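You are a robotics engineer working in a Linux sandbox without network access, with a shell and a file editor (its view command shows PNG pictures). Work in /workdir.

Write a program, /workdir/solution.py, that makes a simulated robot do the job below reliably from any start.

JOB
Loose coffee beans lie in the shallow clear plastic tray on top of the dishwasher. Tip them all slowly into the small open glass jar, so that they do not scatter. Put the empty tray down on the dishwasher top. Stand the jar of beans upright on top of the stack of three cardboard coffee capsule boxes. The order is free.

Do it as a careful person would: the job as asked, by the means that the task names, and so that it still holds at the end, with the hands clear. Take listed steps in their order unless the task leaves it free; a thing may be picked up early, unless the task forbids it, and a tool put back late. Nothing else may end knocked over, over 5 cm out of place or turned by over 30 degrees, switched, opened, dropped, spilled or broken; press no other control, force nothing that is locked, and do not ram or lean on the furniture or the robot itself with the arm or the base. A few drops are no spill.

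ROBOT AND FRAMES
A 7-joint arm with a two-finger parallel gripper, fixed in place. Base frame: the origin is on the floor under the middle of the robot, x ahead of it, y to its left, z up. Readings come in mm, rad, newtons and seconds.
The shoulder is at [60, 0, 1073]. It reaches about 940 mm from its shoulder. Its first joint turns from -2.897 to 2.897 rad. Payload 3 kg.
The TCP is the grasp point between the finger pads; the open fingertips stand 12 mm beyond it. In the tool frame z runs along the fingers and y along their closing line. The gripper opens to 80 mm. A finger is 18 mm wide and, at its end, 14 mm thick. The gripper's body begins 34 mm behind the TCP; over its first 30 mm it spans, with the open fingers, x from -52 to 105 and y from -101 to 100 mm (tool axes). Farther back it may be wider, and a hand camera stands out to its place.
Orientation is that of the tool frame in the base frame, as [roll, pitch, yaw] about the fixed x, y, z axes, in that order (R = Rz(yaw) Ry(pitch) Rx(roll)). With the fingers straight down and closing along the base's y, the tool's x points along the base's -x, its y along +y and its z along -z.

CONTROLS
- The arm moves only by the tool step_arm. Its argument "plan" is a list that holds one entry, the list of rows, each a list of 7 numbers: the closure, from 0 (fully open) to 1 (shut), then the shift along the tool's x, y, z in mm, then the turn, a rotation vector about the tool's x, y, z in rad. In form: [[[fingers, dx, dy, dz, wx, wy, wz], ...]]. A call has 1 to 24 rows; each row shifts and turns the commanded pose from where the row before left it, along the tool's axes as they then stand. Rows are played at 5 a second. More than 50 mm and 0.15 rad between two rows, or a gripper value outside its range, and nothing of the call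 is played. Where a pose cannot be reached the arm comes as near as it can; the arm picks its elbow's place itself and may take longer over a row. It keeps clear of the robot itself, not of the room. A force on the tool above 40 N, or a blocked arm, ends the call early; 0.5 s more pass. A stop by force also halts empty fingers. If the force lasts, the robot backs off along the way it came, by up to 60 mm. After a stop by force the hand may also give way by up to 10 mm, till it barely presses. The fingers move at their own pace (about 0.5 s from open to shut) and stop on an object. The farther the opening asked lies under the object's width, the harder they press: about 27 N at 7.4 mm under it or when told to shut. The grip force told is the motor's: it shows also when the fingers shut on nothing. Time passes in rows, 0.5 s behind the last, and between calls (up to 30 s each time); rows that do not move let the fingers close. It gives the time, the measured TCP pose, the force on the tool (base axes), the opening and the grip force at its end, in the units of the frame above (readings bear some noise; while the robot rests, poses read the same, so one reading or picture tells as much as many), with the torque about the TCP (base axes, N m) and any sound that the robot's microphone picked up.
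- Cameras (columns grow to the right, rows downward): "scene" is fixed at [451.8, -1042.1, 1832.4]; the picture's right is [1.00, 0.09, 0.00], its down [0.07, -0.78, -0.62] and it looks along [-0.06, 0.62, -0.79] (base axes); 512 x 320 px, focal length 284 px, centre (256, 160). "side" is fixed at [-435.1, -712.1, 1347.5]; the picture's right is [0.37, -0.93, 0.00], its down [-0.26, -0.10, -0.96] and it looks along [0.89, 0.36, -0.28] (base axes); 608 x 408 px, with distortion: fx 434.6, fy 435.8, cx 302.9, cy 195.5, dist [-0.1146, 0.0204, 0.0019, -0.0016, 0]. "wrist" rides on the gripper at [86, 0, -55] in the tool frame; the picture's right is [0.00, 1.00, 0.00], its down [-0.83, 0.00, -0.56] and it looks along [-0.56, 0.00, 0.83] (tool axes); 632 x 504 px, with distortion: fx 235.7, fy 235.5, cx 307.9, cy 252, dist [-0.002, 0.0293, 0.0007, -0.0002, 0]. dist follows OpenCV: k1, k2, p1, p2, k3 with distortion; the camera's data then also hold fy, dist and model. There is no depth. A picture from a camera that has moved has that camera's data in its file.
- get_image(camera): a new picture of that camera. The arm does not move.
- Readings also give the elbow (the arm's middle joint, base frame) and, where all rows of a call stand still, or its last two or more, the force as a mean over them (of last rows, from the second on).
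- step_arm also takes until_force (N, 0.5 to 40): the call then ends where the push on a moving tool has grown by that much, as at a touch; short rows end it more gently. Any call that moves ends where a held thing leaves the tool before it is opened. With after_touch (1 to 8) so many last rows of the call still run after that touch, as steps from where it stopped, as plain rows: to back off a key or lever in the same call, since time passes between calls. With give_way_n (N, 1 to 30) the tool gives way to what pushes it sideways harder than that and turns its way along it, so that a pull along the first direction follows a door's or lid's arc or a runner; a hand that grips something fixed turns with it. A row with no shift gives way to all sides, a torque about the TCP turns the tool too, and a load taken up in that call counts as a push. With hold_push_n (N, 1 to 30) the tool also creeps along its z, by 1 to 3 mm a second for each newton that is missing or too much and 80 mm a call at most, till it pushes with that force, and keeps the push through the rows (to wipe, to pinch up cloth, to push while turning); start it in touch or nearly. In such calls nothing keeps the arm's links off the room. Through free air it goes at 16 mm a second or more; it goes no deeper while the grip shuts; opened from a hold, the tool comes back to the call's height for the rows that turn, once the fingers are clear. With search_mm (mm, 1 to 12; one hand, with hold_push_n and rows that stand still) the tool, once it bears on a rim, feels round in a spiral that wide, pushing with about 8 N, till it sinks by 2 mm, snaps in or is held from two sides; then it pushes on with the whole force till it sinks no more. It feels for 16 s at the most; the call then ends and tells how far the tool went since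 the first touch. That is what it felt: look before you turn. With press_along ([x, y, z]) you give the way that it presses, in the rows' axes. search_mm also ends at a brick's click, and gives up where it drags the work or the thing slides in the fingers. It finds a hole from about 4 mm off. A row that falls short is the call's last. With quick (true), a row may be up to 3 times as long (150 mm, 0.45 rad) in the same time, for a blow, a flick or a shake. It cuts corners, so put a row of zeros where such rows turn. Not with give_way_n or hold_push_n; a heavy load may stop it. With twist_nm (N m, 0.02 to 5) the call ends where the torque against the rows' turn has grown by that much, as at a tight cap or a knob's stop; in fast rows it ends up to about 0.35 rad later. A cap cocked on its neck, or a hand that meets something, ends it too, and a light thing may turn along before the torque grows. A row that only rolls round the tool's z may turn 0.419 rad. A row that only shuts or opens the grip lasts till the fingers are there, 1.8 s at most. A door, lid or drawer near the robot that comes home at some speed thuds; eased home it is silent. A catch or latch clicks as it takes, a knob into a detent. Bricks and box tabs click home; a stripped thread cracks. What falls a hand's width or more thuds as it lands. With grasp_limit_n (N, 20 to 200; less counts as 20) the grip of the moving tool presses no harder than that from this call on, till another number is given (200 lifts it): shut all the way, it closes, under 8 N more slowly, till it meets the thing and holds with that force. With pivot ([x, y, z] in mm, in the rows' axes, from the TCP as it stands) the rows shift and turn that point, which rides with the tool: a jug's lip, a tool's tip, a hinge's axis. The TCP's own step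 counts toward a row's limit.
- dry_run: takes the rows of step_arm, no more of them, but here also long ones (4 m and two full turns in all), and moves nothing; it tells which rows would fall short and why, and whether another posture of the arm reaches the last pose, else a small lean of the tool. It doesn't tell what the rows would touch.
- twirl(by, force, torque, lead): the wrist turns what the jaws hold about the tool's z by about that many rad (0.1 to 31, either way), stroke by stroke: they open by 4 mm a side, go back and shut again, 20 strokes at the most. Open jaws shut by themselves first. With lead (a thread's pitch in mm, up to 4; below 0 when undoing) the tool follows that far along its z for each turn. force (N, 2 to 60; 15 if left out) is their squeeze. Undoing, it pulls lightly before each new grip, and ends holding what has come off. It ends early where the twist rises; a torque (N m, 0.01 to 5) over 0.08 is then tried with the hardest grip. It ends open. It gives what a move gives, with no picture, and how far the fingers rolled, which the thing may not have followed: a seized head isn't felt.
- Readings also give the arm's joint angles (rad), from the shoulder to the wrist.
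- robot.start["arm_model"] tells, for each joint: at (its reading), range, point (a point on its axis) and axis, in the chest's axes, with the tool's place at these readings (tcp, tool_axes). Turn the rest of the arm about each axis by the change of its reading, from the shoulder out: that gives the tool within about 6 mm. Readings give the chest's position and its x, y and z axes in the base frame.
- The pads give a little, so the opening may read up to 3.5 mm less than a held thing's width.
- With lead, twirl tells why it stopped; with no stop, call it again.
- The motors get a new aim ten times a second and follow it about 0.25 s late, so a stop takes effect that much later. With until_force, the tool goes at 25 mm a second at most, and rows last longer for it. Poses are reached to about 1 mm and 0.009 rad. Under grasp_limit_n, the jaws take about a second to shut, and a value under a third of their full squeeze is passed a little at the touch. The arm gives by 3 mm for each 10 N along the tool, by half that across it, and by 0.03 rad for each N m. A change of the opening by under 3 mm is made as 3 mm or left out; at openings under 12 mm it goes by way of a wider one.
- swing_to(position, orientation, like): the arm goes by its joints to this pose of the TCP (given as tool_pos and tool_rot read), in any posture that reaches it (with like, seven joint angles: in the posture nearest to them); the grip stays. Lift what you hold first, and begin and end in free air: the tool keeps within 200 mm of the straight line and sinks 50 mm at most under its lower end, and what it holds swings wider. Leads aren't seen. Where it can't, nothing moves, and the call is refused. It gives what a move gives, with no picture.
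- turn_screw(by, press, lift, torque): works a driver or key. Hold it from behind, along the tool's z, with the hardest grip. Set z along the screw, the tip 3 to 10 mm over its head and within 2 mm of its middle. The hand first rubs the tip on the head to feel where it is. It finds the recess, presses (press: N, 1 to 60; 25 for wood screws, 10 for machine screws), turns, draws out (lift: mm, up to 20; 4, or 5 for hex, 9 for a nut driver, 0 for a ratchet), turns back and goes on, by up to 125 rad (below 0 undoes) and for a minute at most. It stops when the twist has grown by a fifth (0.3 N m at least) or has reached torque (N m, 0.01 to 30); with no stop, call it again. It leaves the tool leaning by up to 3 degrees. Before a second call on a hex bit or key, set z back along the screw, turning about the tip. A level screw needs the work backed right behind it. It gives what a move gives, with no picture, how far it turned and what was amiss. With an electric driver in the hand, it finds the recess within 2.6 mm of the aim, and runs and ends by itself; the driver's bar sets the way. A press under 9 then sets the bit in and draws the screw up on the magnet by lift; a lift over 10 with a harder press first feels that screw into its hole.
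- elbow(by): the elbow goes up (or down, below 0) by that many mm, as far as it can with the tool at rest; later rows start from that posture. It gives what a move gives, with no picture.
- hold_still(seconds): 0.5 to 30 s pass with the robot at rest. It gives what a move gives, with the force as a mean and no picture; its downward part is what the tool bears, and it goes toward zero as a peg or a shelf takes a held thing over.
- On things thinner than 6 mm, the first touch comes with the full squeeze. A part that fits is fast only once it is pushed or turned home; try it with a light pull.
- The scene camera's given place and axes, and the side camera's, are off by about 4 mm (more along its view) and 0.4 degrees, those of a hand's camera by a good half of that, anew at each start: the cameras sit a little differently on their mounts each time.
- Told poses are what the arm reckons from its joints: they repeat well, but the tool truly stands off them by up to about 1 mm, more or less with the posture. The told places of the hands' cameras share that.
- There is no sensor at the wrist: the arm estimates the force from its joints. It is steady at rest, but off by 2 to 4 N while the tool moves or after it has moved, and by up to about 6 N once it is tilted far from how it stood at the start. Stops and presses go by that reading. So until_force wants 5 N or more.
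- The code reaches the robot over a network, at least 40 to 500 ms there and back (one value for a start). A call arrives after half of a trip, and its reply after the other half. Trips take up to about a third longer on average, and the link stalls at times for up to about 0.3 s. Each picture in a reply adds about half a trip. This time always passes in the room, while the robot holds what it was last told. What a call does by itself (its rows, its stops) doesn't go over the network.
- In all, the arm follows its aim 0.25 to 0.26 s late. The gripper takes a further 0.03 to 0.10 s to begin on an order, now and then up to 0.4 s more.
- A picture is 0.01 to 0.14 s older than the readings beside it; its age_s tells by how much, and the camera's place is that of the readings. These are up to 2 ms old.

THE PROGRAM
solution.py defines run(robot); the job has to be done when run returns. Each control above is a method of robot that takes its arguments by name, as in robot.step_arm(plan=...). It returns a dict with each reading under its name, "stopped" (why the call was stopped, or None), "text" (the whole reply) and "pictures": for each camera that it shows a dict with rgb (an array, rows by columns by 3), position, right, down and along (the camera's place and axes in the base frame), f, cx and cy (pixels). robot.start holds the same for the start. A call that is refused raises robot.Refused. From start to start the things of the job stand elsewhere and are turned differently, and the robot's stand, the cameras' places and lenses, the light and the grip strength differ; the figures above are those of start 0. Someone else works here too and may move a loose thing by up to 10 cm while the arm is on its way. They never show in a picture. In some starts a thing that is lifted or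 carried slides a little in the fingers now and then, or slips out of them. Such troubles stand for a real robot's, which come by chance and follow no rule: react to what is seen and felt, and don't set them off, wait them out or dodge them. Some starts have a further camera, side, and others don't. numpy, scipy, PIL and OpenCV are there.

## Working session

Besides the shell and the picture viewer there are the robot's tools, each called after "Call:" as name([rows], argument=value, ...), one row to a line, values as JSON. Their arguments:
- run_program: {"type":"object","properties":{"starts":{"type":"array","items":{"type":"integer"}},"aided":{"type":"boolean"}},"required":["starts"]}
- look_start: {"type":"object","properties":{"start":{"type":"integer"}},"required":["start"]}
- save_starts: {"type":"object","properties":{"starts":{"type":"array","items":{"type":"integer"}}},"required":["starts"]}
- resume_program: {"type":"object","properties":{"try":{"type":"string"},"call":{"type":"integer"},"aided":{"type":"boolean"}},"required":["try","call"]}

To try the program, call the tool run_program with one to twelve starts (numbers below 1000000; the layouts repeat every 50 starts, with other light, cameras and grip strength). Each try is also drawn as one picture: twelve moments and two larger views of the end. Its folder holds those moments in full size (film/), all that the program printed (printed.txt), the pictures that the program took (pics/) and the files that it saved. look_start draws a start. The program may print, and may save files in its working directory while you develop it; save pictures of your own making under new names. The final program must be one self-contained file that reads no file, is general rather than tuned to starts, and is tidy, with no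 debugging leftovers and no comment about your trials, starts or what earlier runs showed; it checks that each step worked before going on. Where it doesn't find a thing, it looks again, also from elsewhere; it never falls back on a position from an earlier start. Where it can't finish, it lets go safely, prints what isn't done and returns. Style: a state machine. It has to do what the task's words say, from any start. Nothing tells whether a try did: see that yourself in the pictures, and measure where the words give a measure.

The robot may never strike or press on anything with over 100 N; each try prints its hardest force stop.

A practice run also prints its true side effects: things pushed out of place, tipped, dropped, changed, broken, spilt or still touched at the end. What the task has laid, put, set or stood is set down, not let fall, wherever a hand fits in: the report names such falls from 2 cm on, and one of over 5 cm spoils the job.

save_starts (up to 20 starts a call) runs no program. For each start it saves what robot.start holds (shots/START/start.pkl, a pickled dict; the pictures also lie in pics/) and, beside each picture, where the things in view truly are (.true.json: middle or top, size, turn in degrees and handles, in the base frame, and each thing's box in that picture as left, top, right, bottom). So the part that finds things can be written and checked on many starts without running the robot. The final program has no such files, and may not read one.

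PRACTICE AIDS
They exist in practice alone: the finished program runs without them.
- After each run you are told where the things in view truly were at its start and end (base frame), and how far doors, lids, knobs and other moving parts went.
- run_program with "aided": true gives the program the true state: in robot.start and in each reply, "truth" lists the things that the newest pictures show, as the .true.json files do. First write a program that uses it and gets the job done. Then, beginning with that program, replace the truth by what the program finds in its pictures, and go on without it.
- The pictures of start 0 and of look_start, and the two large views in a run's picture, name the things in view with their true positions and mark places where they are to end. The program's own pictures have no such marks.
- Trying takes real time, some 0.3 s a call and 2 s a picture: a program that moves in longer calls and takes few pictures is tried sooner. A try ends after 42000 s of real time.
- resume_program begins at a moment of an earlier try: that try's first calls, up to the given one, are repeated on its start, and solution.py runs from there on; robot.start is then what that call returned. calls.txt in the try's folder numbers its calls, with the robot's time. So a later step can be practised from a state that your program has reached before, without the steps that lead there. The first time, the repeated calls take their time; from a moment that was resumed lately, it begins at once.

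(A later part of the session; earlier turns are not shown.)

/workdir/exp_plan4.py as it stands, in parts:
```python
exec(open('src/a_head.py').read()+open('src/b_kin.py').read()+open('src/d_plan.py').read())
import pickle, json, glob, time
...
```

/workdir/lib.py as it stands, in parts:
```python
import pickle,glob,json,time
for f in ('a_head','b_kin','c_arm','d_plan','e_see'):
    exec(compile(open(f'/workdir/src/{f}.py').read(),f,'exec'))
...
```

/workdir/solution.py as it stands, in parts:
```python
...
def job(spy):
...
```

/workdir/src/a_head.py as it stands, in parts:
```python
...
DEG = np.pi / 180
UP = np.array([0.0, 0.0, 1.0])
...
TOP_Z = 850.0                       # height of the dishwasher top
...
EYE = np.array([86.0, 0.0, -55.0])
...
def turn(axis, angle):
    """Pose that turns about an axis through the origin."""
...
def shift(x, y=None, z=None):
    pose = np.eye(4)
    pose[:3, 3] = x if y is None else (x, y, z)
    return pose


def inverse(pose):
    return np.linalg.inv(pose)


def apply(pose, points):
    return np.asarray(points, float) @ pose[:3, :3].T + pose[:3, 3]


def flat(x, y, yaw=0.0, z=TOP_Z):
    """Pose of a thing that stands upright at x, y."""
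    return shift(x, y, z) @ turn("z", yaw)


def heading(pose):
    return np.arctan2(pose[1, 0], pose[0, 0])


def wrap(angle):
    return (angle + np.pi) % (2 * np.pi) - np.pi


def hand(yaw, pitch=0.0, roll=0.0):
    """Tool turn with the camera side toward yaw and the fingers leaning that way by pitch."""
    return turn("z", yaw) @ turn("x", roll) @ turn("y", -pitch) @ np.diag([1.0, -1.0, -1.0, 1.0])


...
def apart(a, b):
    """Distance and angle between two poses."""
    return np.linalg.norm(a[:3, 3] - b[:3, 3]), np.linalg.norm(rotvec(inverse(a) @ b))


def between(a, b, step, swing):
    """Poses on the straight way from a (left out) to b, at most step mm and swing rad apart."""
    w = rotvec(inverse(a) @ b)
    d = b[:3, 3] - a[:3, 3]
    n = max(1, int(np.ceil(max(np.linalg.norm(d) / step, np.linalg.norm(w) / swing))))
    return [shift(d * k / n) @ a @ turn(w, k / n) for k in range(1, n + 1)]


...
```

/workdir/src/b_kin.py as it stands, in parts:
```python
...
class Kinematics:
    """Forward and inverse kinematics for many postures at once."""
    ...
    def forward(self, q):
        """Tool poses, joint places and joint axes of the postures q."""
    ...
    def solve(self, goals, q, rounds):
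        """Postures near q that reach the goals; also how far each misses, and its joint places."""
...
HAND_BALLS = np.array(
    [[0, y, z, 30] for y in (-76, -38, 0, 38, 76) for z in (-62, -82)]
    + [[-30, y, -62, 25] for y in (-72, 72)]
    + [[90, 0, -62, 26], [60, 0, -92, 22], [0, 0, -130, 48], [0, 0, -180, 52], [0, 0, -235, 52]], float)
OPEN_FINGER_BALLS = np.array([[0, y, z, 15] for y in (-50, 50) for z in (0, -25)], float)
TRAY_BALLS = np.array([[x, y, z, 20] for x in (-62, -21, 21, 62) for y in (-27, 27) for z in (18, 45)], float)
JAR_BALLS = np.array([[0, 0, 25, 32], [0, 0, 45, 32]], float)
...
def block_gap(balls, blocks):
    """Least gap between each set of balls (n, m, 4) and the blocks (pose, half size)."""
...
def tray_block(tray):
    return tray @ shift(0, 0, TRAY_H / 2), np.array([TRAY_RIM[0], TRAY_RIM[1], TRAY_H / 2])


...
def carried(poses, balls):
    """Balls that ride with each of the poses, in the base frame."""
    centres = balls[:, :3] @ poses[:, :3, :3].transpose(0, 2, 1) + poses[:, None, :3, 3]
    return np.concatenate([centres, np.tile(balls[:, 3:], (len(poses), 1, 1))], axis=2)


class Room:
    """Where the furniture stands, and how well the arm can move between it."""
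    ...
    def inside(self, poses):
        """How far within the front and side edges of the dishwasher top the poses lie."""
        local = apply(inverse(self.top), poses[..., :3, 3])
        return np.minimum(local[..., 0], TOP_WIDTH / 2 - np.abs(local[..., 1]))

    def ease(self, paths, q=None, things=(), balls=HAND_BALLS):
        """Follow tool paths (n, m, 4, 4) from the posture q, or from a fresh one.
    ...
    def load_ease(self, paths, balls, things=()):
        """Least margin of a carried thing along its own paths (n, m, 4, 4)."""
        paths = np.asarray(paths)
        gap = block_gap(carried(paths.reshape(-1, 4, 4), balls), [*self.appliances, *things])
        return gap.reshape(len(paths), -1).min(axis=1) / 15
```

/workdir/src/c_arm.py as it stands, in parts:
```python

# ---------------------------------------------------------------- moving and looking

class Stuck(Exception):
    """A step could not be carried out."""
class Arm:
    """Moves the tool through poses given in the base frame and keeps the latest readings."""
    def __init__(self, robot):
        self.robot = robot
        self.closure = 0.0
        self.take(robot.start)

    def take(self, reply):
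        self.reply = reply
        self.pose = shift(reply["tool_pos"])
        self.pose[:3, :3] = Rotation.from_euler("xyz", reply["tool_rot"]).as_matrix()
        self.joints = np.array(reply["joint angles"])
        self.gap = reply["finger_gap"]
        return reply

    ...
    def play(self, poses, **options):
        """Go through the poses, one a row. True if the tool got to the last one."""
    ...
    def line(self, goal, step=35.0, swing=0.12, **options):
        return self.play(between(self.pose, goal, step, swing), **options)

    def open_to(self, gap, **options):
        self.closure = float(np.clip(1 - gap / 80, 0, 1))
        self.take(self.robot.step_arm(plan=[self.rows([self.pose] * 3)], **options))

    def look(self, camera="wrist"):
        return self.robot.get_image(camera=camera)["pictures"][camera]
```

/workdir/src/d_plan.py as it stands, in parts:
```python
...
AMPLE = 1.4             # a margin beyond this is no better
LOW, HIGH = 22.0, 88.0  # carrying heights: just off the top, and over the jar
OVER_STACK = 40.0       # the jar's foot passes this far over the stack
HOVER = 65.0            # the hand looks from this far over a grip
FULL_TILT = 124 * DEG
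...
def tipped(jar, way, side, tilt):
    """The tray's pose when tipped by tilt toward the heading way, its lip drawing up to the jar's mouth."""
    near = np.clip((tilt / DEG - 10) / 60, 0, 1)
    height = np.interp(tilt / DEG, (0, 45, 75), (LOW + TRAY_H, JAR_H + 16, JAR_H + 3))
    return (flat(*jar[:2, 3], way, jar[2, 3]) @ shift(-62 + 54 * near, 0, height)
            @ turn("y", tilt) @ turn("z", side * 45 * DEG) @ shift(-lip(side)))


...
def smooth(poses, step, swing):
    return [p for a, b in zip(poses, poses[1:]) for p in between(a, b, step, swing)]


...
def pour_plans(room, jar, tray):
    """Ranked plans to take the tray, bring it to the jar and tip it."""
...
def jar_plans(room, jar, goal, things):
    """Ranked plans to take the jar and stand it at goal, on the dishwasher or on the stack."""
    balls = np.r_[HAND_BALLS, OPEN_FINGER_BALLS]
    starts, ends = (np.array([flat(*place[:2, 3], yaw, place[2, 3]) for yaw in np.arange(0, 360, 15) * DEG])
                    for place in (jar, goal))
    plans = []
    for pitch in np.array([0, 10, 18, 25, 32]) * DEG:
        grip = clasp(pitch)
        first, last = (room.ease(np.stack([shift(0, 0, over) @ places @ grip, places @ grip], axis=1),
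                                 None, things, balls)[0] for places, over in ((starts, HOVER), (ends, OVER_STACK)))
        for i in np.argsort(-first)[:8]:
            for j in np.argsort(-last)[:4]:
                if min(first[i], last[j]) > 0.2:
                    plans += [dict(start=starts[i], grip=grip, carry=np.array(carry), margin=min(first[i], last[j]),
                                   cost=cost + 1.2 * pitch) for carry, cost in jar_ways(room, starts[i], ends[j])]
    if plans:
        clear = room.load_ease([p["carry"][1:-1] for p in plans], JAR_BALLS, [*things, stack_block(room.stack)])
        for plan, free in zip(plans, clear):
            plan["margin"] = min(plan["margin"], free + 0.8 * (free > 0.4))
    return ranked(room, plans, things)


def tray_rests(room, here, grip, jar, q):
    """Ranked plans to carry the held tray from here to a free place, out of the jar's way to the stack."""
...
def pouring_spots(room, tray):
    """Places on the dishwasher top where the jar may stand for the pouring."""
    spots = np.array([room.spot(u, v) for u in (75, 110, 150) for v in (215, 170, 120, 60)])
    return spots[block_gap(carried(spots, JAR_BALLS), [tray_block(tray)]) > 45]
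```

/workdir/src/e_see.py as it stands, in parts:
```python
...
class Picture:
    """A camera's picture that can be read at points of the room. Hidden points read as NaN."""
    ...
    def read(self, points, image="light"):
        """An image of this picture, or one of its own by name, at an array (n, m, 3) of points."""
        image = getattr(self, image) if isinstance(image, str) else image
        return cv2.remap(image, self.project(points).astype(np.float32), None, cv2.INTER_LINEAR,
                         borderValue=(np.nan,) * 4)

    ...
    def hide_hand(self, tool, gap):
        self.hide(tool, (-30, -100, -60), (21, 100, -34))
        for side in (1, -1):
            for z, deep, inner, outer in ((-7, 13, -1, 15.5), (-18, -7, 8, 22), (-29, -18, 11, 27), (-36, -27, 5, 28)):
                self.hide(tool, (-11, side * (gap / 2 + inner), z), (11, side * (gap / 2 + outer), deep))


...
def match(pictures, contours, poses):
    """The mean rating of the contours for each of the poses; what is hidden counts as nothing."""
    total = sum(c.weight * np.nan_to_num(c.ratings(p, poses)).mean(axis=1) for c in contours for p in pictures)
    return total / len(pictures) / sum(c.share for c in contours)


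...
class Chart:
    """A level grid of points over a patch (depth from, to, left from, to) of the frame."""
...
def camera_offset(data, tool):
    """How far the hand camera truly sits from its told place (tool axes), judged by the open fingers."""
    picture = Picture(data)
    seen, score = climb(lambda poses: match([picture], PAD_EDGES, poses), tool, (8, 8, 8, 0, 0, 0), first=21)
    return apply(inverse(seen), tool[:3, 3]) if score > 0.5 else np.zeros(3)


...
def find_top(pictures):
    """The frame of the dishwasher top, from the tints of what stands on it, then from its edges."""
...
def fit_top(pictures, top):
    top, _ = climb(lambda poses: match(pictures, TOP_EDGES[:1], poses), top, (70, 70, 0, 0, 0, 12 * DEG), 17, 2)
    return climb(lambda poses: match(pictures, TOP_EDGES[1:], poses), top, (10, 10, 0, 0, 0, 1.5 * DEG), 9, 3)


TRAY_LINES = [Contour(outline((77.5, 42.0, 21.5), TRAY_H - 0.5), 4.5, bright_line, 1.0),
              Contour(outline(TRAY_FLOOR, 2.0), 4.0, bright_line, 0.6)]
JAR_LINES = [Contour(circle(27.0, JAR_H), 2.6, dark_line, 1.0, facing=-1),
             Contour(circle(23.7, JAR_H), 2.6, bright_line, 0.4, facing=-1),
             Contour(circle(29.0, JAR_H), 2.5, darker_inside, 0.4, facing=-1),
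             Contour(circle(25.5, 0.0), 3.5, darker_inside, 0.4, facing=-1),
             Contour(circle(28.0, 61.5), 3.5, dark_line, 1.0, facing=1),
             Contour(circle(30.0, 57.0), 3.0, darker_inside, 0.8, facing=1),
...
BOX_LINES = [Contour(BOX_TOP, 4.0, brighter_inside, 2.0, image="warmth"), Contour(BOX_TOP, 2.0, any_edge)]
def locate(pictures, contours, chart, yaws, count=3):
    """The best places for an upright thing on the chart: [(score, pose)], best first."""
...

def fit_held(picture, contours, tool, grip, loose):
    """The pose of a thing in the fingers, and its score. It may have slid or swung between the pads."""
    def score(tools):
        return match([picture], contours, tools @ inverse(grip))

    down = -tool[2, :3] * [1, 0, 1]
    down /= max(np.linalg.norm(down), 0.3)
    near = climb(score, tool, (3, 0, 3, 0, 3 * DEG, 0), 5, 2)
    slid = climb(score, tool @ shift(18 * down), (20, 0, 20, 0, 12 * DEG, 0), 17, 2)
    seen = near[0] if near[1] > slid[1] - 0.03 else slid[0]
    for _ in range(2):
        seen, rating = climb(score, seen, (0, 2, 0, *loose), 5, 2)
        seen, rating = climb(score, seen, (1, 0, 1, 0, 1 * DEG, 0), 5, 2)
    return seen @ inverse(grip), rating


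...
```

```bash
cd /workdir && python3 - <<'E'
s=open('src/c_arm.py').read()
s=s[:s.index('    def look(self')]+'''    def look(self):
        """A picture from the hand camera, with the hand itself blanked out."""
        data = self.robot.get_image(camera="wrist")["pictures"]["wrist"]
        picture = Picture(data, self.pose[:3, :3] @ self.camera_offset)
        picture.hide_hand(self.pose, self.gap)
        return picture

    def look_round(self):
        """Pictures from the fixed cameras."""
        return [Picture(self.robot.get_image(camera=name)["pictures"][name])
                for name in self.robot.start["pictures"] if name != "wrist"]
'''
s=s.replace('''        self.take(robot.start)
''','''        self.take(robot.start)
        self.camera_offset = camera_offset(robot.start["pictures"]["wrist"], self.pose)
''')
s=s.replace("# ---------------------------------------------------------------- moving and looking","\n# ---------------------------------------------------------------- moving and looking")
open('src/c_arm.py','w').write(s)
E
cat > src/f_job.py <<'E'


# ---------------------------------------------------------------- the job

class Kind:
    """What sets the tray and the jar apart in handling."""

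    def __init__(self, name, lines, balls, block, opening, gaps, spin):
        self.name, self.lines, self.balls, self.block = name, lines, balls, block
        self.opening, self.gaps, self.spin = opening, gaps, spin


TRAY = Kind("tray", TRAY_LINES, TRAY_BALLS, tray_block, 40.0, (3.0, 14.0), 8 * DEG)
JAR = Kind("jar", JAR_LINES, JAR_BALLS, jar_block, 80.0, (48.0, 64.0), 0.0)

SETBACKS = 14
SURVEY_SPOTS = ((150, 130), (130, -120), (240, 200), (90, 0), (220, -60))
TILT_STEPS = ((25, 3.0), (50, 3.0), (70, 3.0), (84, 1.5), (96, 0.7), (104, 0.7), (110, 0.7), (116, 0.7), (124, 1.0))


class Job:
    """The state machine. Each state is a method that returns the next state, or None at the end."""

    def __init__(self, robot):
        self.arm = Arm(robot)
        self.kin = Kinematics(robot.start)
        self.room = None
        self.stack_seen = False
        self.places = {}        # where the tray and the jar were last seen standing
        self.poured = False
        self.stacked = False
        self.jar_moves = 0
        self.plan = None
        self.load = None        # the kind of thing in the fingers
        self.grip = None        # the tool's pose in that thing's frame
        self.trail = []         # the poses that it has been carried through

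    def run(self):
        state, setbacks = self.decide, 0
        while state:
            try:
                state = state()
            except (Stuck, self.arm.robot.Refused) as trouble:
                print(f"{state.__name__}: {trouble}")
                setbacks += 1
                self.let_go()
                state = self.decide if setbacks < SETBACKS else None
        if not self.poured:
            print("not done: the beans are not all in the jar")
        if not self.stacked:
            print("not done: the jar is not on the stack")

    # ---- states

    def decide(self):
        if self.room is None:
            return self.find_room
        if not self.stack_seen:
            return self.find_stack
        if TRAY not in self.places or JAR not in self.places:
            return self.survey
        return self.plan_stacking if self.poured else self.plan_pouring

    def find_room(self):
        top, score = find_top([self.arm.look(), *self.arm.look_round()])
        if score < 4:
            self.arm.line(turn("z", -0.3) @ self.arm.pose)
            raise Stuck("the dishwasher is not in sight")
        self.room = Room(self.kin, top)
        top, score = fit_top([self.view(self.room.spot(150, 0), 500)], top)
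        self.room = Room(self.kin, top) if score > 0.35 else None
        if self.room is None:
            raise Stuck("the edges of the dishwasher top are not where they seemed")
        return self.decide

    def find_stack(self):
        for offset in ((-110, 0, 0), (-170, -60, 0), (-80, 60, 0)):
            picture = self.view(self.room.stack @ shift(offset), 260)
            chart = Chart(self.room.stack, (-200, 160, -180, 180), 3.0)
            score, stack = locate([picture], BOX_LINES, chart, np.arange(-44, 45, 4) * DEG)[0]
            if score > 0.4:
                self.room.stack, self.stack_seen = stack, True
                return self.decide
        raise Stuck("the stack of boxes is not in sight")

    def survey(self):
        chart = Chart(self.room.top, (-80, 460, -380, 380), 2.0)
        self.places, pictures, tried = {}, [], []
        for spot in SURVEY_SPOTS:
            pictures = pictures[-1:] + [self.view(self.room.spot(*spot), 370)]
            if len(pictures) < 2:
                continue
            for kind, yaws in ((TRAY, np.arange(0, 180, 4) * DEG), (JAR, np.zeros(1))):
                if kind not in self.places:
                    self.confirm(kind, locate(pictures, kind.lines, chart, yaws, 5))
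            if len(self.places) == 2:
                return self.decide
        raise Stuck(f"the {'jar' if TRAY in self.places else 'tray'} is not found")

    def plan_pouring(self):
        tray, jar = self.places[TRAY], self.places[JAR]
        here = pour_plans(self.room, jar, tray)
        if (not here or here[0]["margin"] < 0.75) and self.jar_moves < 3:
            options = [(pour_plans(self.room, spot, tray)[:1], spot) for spot in pouring_spots(self.room, tray)]
            for worth, spot in sorted(((p[0]["worth"], s) for p, s in options if p), key=lambda o: -o[0]):
                if here and worth < here[0]["worth"] + 0.2:
                    break
                for self.plan in jar_plans(self.room, jar, spot, [tray_block(tray)])[:1]:
                    return self.move_jar
        if not here:
            raise Stuck("there is no way to pour from here")
        self.plan = here[0]
        return self.fetch_tray

    def move_jar(self):
        self.pick_up(JAR)
        self.carry(self.plan["carry"][1:-1])
        self.set_down(self.plan["carry"][-1])
        self.jar_moves += 1
        return self.decide

    def fetch_tray(self):
        self.pick_up(TRAY)
        self.carry(self.plan["carry"][1:])
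        return self.pour

    def pour(self):
        way, side, last = self.plan["way"], self.plan["side"], 0.0
        for tilt, rate in TILT_STEPS:
            tilts = np.linspace(last, tilt, int(np.ceil((tilt - last) / rate)) + 1)[1:] * DEG
            picture = self.advance([tipped(self.places[JAR], way, side, t) for t in tilts])
            last = tilt
        self.poured = True
        return self.put_tray_down

    def put_tray_down(self):
        way, side, jar = self.plan["way"], self.plan["side"], self.places[JAR]
        self.advance([tipped(jar, way, side, t) for t in np.linspace(FULL_TILT, 0, 25)[1:]])
        self.trail = self.trail[-1:]
        plans = tray_rests(self.room, self.trail[-1], self.grip, jar, self.arm.joints)
        if not plans:
            raise Stuck("there is no free place for the tray within reach")
        self.carry(plans[0]["carry"][1:-1])
        self.set_down(plans[0]["carry"][-1])
        self.places = {}
        return self.decide

    def plan_stacking(self):
        goal = self.room.stack @ shift(-12, 0, 0)
        plans = jar_plans(self.room, self.places[JAR], goal, [tray_block(self.places[TRAY])])
        if not plans:
            raise Stuck("there is no way to bring the jar to the stack")
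        self.plan = plans[0]
        return self.stack_jar

    def stack_jar(self):
        self.pick_up(JAR)
        self.carry(self.plan["carry"][1:-1])
        self.set_down(self.plan["carry"][-1])
        self.stacked = True
        self.view(self.room.stack @ shift(-150, 0, 0), 260)

    # ---- moving the empty hand

    def obstacles(self, but=None):
        return [kind.block(pose) for kind, pose in self.places.items() if kind is not but]

    def travel(self, goal, posture):
        """Bring the empty hand to the goal, over the things that are in the way."""
        arm, best = self.arm, None
        for height in (0, 180, 260, 350, 430):
            ends = np.array([shift(0, 0, max(0, TOP_Z + height - p[2, 3])) @ p for p in (arm.pose, goal)])
            q = self.kin.solve(ends, np.array([arm.joints, posture]), 20)[0]
            middle = self.kin.forward(np.linspace(*q, int(np.abs(q[1] - q[0]).max() / 0.12) + 2))[0]
            path = smooth([arm.pose, *middle, goal], 40, 0.13)
            margin = self.room.ease([path], arm.joints, self.obstacles(), OPEN_HAND_BALLS)[0][0]
            if best is None or margin > best[0] + 0.1:
                best = margin, path
            if margin > 0.8:
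                break
        if not arm.play(best[1]):
            raise Stuck("the arm did not get to its goal")

    def view(self, place, distance):
        """A picture of the place from above."""
        turns = [hand(yaw * DEG, pitch * DEG) for yaw in range(0, 360, 15) for pitch in (20, 35)]
        poses = np.array([shift(place[:3, 3] + distance * UP) @ t @ shift(-EYE) for t in turns])
        margin, q = self.room.ease(poses[:, None], None, self.obstacles(), OPEN_HAND_BALLS)
        k = np.argmax(np.minimum(margin, AMPLE) - 0.1 * np.abs(q[:, 0] - self.arm.joints).sum(axis=1)
                      - 0.4 * (np.arange(len(poses)) % 2))
        self.travel(poses[k], q[k, 0])
        return self.arm.look()

    def confirm(self, kind, candidates):
        """Look closely at the likely places of a thing till it is seen at one."""
        for _, pose in candidates:
            balls = carried(pose[None], kind.balls)
            if self.room.inside(pose) < 0 or block_gap(balls, self.room.appliances + self.obstacles())[0] < -25:
                continue
            pose, score = refit(self.view(pose, 240), kind.lines, pose, 10, kind.spin)
            if score > 0.5:
                self.places[kind] = pose
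                return

    # ---- handling

    def pick_up(self, kind):
        arm, pose, grip = self.arm, self.plan["start"], self.plan["grip"]
        arm.closure = 1 - kind.opening / 80
        self.travel(shift(0, 0, HOVER) @ pose @ grip, self.plan["posture"])
        for look in range(5):
            seen, score = refit(arm.look(), kind.lines, pose, 12, kind.spin)
            moved, pose = apart(seen, pose)[0], seen
            if score < 0.45 or look == 4:
                raise Stuck(f"the {kind.name} is no longer where it was")
            if look and moved < 2:
                break
            arm.line(shift(0, 0, HOVER) @ pose @ grip)
        self.places[kind] = pose
        if not arm.line(pose @ grip, step=13, until_force=12):
            raise Stuck(f"the hand met something on its way down to the {kind.name}")
        seen, score = refit(arm.look(), kind.lines, pose, 8, kind.spin / 2)
        if apart(seen, pose)[0] > 5:
            raise Stuck(f"the {kind.name} moved under the hand")
        arm.open_to(0)
        if not kind.gaps[0] < arm.gap < kind.gaps[1]:
            raise Stuck(f"the fingers missed the {kind.name}")
        self.load, self.grip, self.trail = kind, grip, [pose]
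        del self.places[kind]
        self.advance(between(pose, shift(0, 0, LOW) @ pose, 8, 1))

    def carry(self, poses):
        poses = smooth([self.trail[-1], *poses], 20, 0.08)
        for part in np.array_split(np.array(poses), 1 + len(poses) // 10):
            self.advance(part)

    def advance(self, poses):
        """Move the held thing through the poses, then check that it is still held as it was."""
        arm, kind = self.arm, self.load
        arrived = arm.play([pose @ self.grip for pose in poses])
        here = arm.pose @ inverse(self.grip)
        self.trail += list(poses[:1 + np.argmin([np.dot(apart(p, here), (1, 100)) for p in poses])])
        if not kind.gaps[0] < arm.gap < kind.gaps[1]:
            self.load = None
            raise Stuck(f"the {kind.name} slipped out of the fingers")
        picture = arm.look()
        seen, score = fit_held(picture, kind, arm.pose, self.grip)
        slide, swing = apart(seen, arm.pose @ inverse(self.plan["grip"]))
        self.grip = inverse(seen) @ arm.pose
        if (slide > 9 or swing > 8 * DEG) and self.trail[-1][2, 3] < TOP_Z + 200:
            raise Stuck(f"the {kind.name} slid in the fingers")
        if not arrived:
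            raise Stuck(f"the arm was stopped while carrying the {kind.name}")
        return picture

    def set_down(self, pose):
        """Lower the held thing until it stands at the pose, open the fingers and lift them off."""
        arm, kind, goal = self.arm, self.load, pose @ self.grip
        arm.line(shift(0, 0, min(10, max(0, arm.pose[2, 3] - goal[2, 3]))) @ goal, step=10)
        for _ in range(2):
            if arm.line(shift(0, 0, -2) @ goal, step=3, until_force=6) or arm.pose[2, 3] < goal[2, 3] + 2:
                break
        held = kind.gaps[0] < arm.gap
        self.load = None
        self.release(kind.opening)
        seen, score = refit(arm.look(), kind.lines, pose, 12, kind.spin)
        if not held or score < 0.45:
            raise Stuck(f"the {kind.name} does not stand where it was put")
        self.places[kind] = seen

    def release(self, opening):
        self.arm.open_to(max(opening, self.arm.gap))
        self.arm.line(shift(0, 0, HOVER) @ self.arm.pose, step=15)

    def let_go(self):
        """After a setback: take what is held back to a free place, set it down and clear the hand."""
        try:
            if self.load:
                way = [self.arm.pose @ inverse(self.grip), *self.trail[::-1]]
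                way = way[:1 + next((k for k, pose in enumerate(way) if self.can_rest(pose)), len(way))]
                self.arm.play([pose @ self.grip for pose in smooth(way, 20, 0.07)])
                self.set_down(flat(*way[-1][:2, 3], heading(way[-1])))
            elif self.arm.pose[2, 3] < TOP_Z + 100:
                self.release(40)
        except (Stuck, self.arm.robot.Refused) as trouble:
            print(f"let_go: {trouble}")
        self.places = {}

    def can_rest(self, pose):
        rest = flat(*pose[:2, 3], heading(pose))
        return (pose[2, 2] > np.cos(12 * DEG) and pose[2, 3] < TOP_Z + HIGH + 10 and self.room.inside(rest) > 45
                and self.room.load_ease([[rest]], self.load.balls, self.obstacles())[0] > 0.6)


def run(robot):
    Job(robot).run()
E
python3 - <<'E'
s=open('src/b_kin.py').read()
s=s.replace("OPEN_FINGER_BALLS = np.array([[0, y, z, 15] for y in (-50, 50) for z in (0, -25)], float)","OPEN_HAND_BALLS = np.r_[HAND_BALLS, [[0, y, z, 15] for y in (-50, 50) for z in (0, -25)]]")
open('src/b_kin.py','w').write(s)
s=open('src/d_plan.py').read()
s=s.replace("    balls = np.r_[HAND_BALLS, OPEN_FINGER_BALLS]\n","").replace("None, things, balls)[0] for places, over in ((starts, HOVER), (ends, OVER_STACK)))","None, things, OPEN_HAND_BALLS)[0]\n                       for places, over in ((starts, HOVER), (ends, OVER_STACK)))")
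open('src/d_plan.py','w').write(s)
s=open('src/e_see.py').read()
s=s.replace("def fit_held(picture, contours, tool, grip, loose):","def fit_held(picture, kind, tool, grip, loose=(0, 0, 0)):").replace("return match([picture], contours, tools @ inverse(grip))","return match([picture], kind.lines, tools @ inverse(grip))")
open('src/e_see.py','w').write(s)
E
cat > dev_hook.py <<'E'

# ======== development only
import pickle, sys, traceback
class Spy:
    def __init__(s,robot):
        s.r=robot; s.start=robot.start; s.Refused=robot.Refused; s.T={}; s.log=[]; s.n=0; s.job=None; s.reply=robot.start; s.note(robot.start); s.notes=[]
        for c,p in robot.start['pictures'].items(): s.keep(c,p,'start')
    def tag(s):
        f=sys._getframe(); names=[]
        while f:
            if isinstance(f.f_locals.get('self'),Job) and f.f_code.co_name not in('run','__init__'): names.append(f.f_code.co_name+(str(f.f_locals.get('tilt','')) if f.f_code.co_name=='pour' else ''))
            f=f.f_back
        return '/'.join(names[::-1])
    def keep(s,c,p,tag):
        q=dict(p); q['rgb']=cv2.imencode('.png',p['rgb'])[1]; j=s.job
        s.log.append(dict(name=tag,cam=c,pic=q,truth=dict(s.T),reply={k:s.reply.get(k) for k in ('tool_pos','tool_rot','finger_gap','joint angles','time_s','grip_force','contact_force')},call=s.n,
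            load=j and j.load and j.load.name,grip=j and j.grip,plangrip=j and j.plan and j.plan['grip'],places=j and {k.name:v for k,v in j.places.items()},top=j and j.room and j.room.top))
    def note(s,r):
        for t in r.get('truth') or []:
            if 'size' in t: s.T[t['name']]=t
    def __getattr__(s,k):
        def f(**kw):
            r=getattr(s.r,k)(**kw); s.n+=1; s.note(r); tag=s.tag()
            if 'tool_pos' in r: s.reply=r
            s.notes.append((s.n,k,tag,{a:b for a,b in r.items() if a not in('pictures','text','truth')}))
            if r.get('stopped') and 'as was asked' not in r['stopped']: print(' stop',s.n,tag,r['stopped'][:60])
            for c,p in r.get('pictures',{}).items(): s.keep(c,p,tag)
            return r
        return f
def true_pose(kind):
    t=SPY.T['food box' if kind in(TRAY,TRAY_LINES) else 'yoghurt jar']; h=t['size'][2]/2
    return t,h
def run(robot):
    global SPY,fit_held,refit
    SPY=spy=Spy(robot)
    if HELP and spy.T:
        def fit_held(picture,kind,tool,grip):
            t,h=true_pose(kind); P=tool@inverse(grip); d=np.array(t['centre'])-apply(P,[0,0,h])
            return (shift(d)@P if np.linalg.norm(d)>2 else P),1.0
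        real=refit
        def refit(picture,lines,pose,reach,spin=0.0):
            seen,score=real(picture,lines,pose,reach,spin); t,h=true_pose(lines)
            P=flat(*t['centre'][:2],heading(pose),t['centre'][2]-h)
            if spin: P=P@turn('z',wrap(2*(t['yaw']*DEG-heading(pose)))/2)
            there=apart(P,pose)[0]<reach*1.3 and t['tilt']<5
            if there and (score<0.5 or apart(P,seen)[0]>3) or not there and score>0.45: print(' ?',spy.n,spy.tag(),there,'%.2f %.1f'%(score,apart(P,seen)[0]))
            return (P,1.0) if there else (seen,0.0)
    try:
        spy.job=Job(spy); spy.job.run()
    except Exception: print(traceback.format_exc()[-600:])
    finally:
        pickle.dump(spy.log,open('log.pkl','wb')); pickle.dump(spy.notes,open('notes.pkl','wb'))
E
cat > build.sh <<'E'
#!/bin/bash
# build.sh final | log | help
cd /workdir; cat src/a_head.py src/b_kin.py src/e_see.py src/c_arm.py src/d_plan.py src/f_job.py > solution.py
[ "$1" = log ] && { cat dev_hook.py; echo "HELP=False"; } >> solution.py
[ "$1" = help ] && { cat dev_hook.py; echo "HELP=True"; } >> solution.py
[ -n "$2" ] && echo "$2" >> solution.py
python3 -c "import solution" && wc -l solution.py
E
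chmod +x build.sh; ./build.sh help "SETBACKS=5"; sed -i "s/('a_head','b_kin','c_arm','d_plan','e_see')/('a_head','b_kin','e_see','c_arm','d_plan','f_job')/" lib.py
```

```text
1171 solution.py
```

Call:
run_program(starts=[54,55], aided=true)

```text
start 54: the program ran to its end; ended at 189 s after 108 calls; force stops 0; side effects: none; picture: runs/011_start54/film.png
truly, at the start (base frame, mm): food box middle [358.0, -694.0, 880.0], turned -124.0 degrees; yoghurt jar middle [343.0, -419.0, 885.0], turned -109.0 degrees; dishwasher top top [385.0, -540.0, 850.0], turned -90.0 degrees; sealed box of medium roast capsules middle [788.0, -317.0, 1072.0], turned -90.0 degrees; capsule lid middle [600.0, -542.0, 1099.0], turned to -0.0 degrees (shut 0.0, open 85.0); coffee machine power button middle [715.0, -525.0, 1098.0], slid to -0.0 (shut 0.0, open 3.0); coffee machine espresso button middle [711.0, -556.0, 1098.0], slid to -0.0 (shut 0.0, open 3.0); coffee machine lungo button middle [707.0, -587.0, 1098.0], slid to -0.0 (shut 0.0, open 3.0)
truly, at the end (base frame, mm): food box middle [396.0, -642.0, 880.0], turned -61.0 degrees; yoghurt jar middle [776.0, -317.0, 1152.0], turned 101.0 degrees; dishwasher top top [385.0, -540.0, 850.0], turned -90.0 degrees; sealed box of medium roast capsules middle [788.0, -317.0, 1072.0], turned -90.0 degrees; coffee machine plug middle [895.0, -299.0, 1121.0], turned -90.0 degrees; dishwasher plug middle [895.0, -374.0, 1121.0], turned -90.0 degrees; coffee machine power button middle [715.0, -525.0, 1098.0], slid to -0.0 (shut 0.0, open 3.0); sealed box of mild roast capsules middle [788.0, -319.0, 983.0], turned -89.0 degrees; kettle plug middle [895.0, -448.0, 1121.0], turned -90.0 degrees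; capsule lid middle [600.0, -542.0, 1099.0], turned to -0.0 degrees (shut 0.0, open 85.0); coffee machine espresso button middle [711.0, -556.0, 1098.0], slid to -0.0 (shut 0.0, open 3.0); coffee machine lungo button middle [707.0, -587.0, 1098.0], slid to -0.0 (shut 0.0, open 3.0); water tank lid middle [784.0, -565.0, 1093.0], turned -90.0 degrees; sealed box of dark roast capsules middle [788.0, -317.0, 894.0], turned -89.0 degrees; dishwasher cord middle [889.0, -382.0, 944.0]; coffee machine cord middle [844.0, -365.0, 913.0]
truly, parts that move: capsule lid turns from 0 (shut) to 85 (open) degrees: -0 at the start, -0 to -0 on the way, -0 at the end; coffee machine power button slides from 0 (shut) to 3 (open) mm: -0 at the start, -0 to -0 on the way, -0 at the end; coffee machine espresso button slides from 0 (shut) to 3 (open) mm: -0 at the start, -0 to -0 on the way, -0 at the end; coffee machine lungo button slides from 0 (shut) to 3 (open) mm: -0 at the start, -0 to -0 on the way, -0 at the end; kettle lid turns from 0 (shut) to 82 (open) degrees: -0 at the start, -0 to -0 on the way, -0 at the end; kettle switch turns from 0 (shut) to 14 (open) degrees: 0 at the start, 0 to 0 on the way, 0 at the end; dishwasher programme dial turns from 0 (shut) to 120 (open) degrees: 0 at the start, 0 to 0 on the way, 0 at the end; dishwasher door turns from 0 (shut) to 88 (open) degrees: 0 at the start, 0 to 0 on the way, 0 at the end
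 ? 21 fetch_tray/pick_up True 0.41 0.8
 ? 80 stack_jar/pick_up True 0.48 0.8

start 55: the program ran to its end; ended at 153 s after 99 calls; force stops 0; side effects: none; picture: runs/011_start55/film.png
truly, at the start (base frame, mm): food box middle [281.0, -736.0, 880.0], turned -135.0 degrees; yoghurt jar middle [427.0, -305.0, 885.0], turned -154.0 degrees; dishwasher top top [335.0, -540.0, 850.0], turned -90.0 degrees; sealed box of medium roast capsules middle [738.0, -317.0, 1072.0], turned -90.0 degrees; capsule lid middle [550.0, -542.0, 1099.0], turned to -0.0 degrees (shut 0.0, open 85.0); coffee machine power button middle [665.0, -526.0, 1098.0], slid to -0.0 (shut 0.0, open 3.0); coffee machine plug middle [845.0, -299.0, 1121.0], turned -90.0 degrees
truly, at the end (base frame, mm): food box middle [320.0, -487.0, 880.0], turned -31.0 degrees; yoghurt jar middle [725.0, -316.0, 1152.0], turned 162.0 degrees; dishwasher top top [335.0, -540.0, 850.0], turned -90.0 degrees; sealed box of medium roast capsules middle [738.0, -317.0, 1072.0], turned -90.0 degrees; capsule lid middle [550.0, -542.0, 1099.0], turned to -0.0 degrees (shut 0.0, open 85.0); coffee machine power button middle [665.0, -526.0, 1098.0], slid to -0.0 (shut 0.0, open 3.0); coffee machine plug middle [845.0, -299.0, 1121.0], turned -90.0 degrees; coffee machine espresso button middle [661.0, -556.0, 1098.0], slid to -0.0 (shut 0.0, open 3.0); dishwasher plug middle [845.0, -374.0, 1121.0], turned -90.0 degrees; sealed box of mild roast capsules middle [738.0, -319.0, 983.0], turned -89.0 degrees; coffee machine lungo button middle [657.0, -587.0, 1098.0], slid to -0.0 (shut 0.0, open 3.0); kettle plug middle [845.0, -448.0, 1121.0], turned -90.0 degrees; water tank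 lid middle [734.0, -566.0, 1093.0], turned -90.0 degrees; coffee machine middle [619.0, -551.0, 973.0], turned -97.0 degrees
truly, parts that move: capsule lid turns from 0 (shut) to 85 (open) degrees: -0 at the start, -0 to -0 on the way, -0 at the end; coffee machine power button slides from 0 (shut) to 3 (open) mm: -0 at the start, -0 to -0 on the way, -0 at the end; coffee machine espresso button slides from 0 (shut) to 3 (open) mm: -0 at the start, -0 to -0 on the way, -0 at the end; coffee machine lungo button slides from 0 (shut) to 3 (open) mm: -0 at the start, -0 to -0 on the way, -0 at the end; kettle lid turns from 0 (shut) to 82 (open) degrees: -0 at the start, -0 to -0 on the way, -0 at the end; kettle switch turns from 0 (shut) to 14 (open) degrees: 0 at the start, 0 to 0 on the way, 0 at the end; dishwasher start button slides from 0 (shut) to 3 (open) mm: -0 at the start, -0 to -0 on the way, -0 at the end; dishwasher programme dial turns from 0 (shut) to 120 (open) degrees: 0 at the start, 0 to 0 on the way, 0 at the end
 ? 23 fetch_tray/pick_up True 0.46 1.2
```

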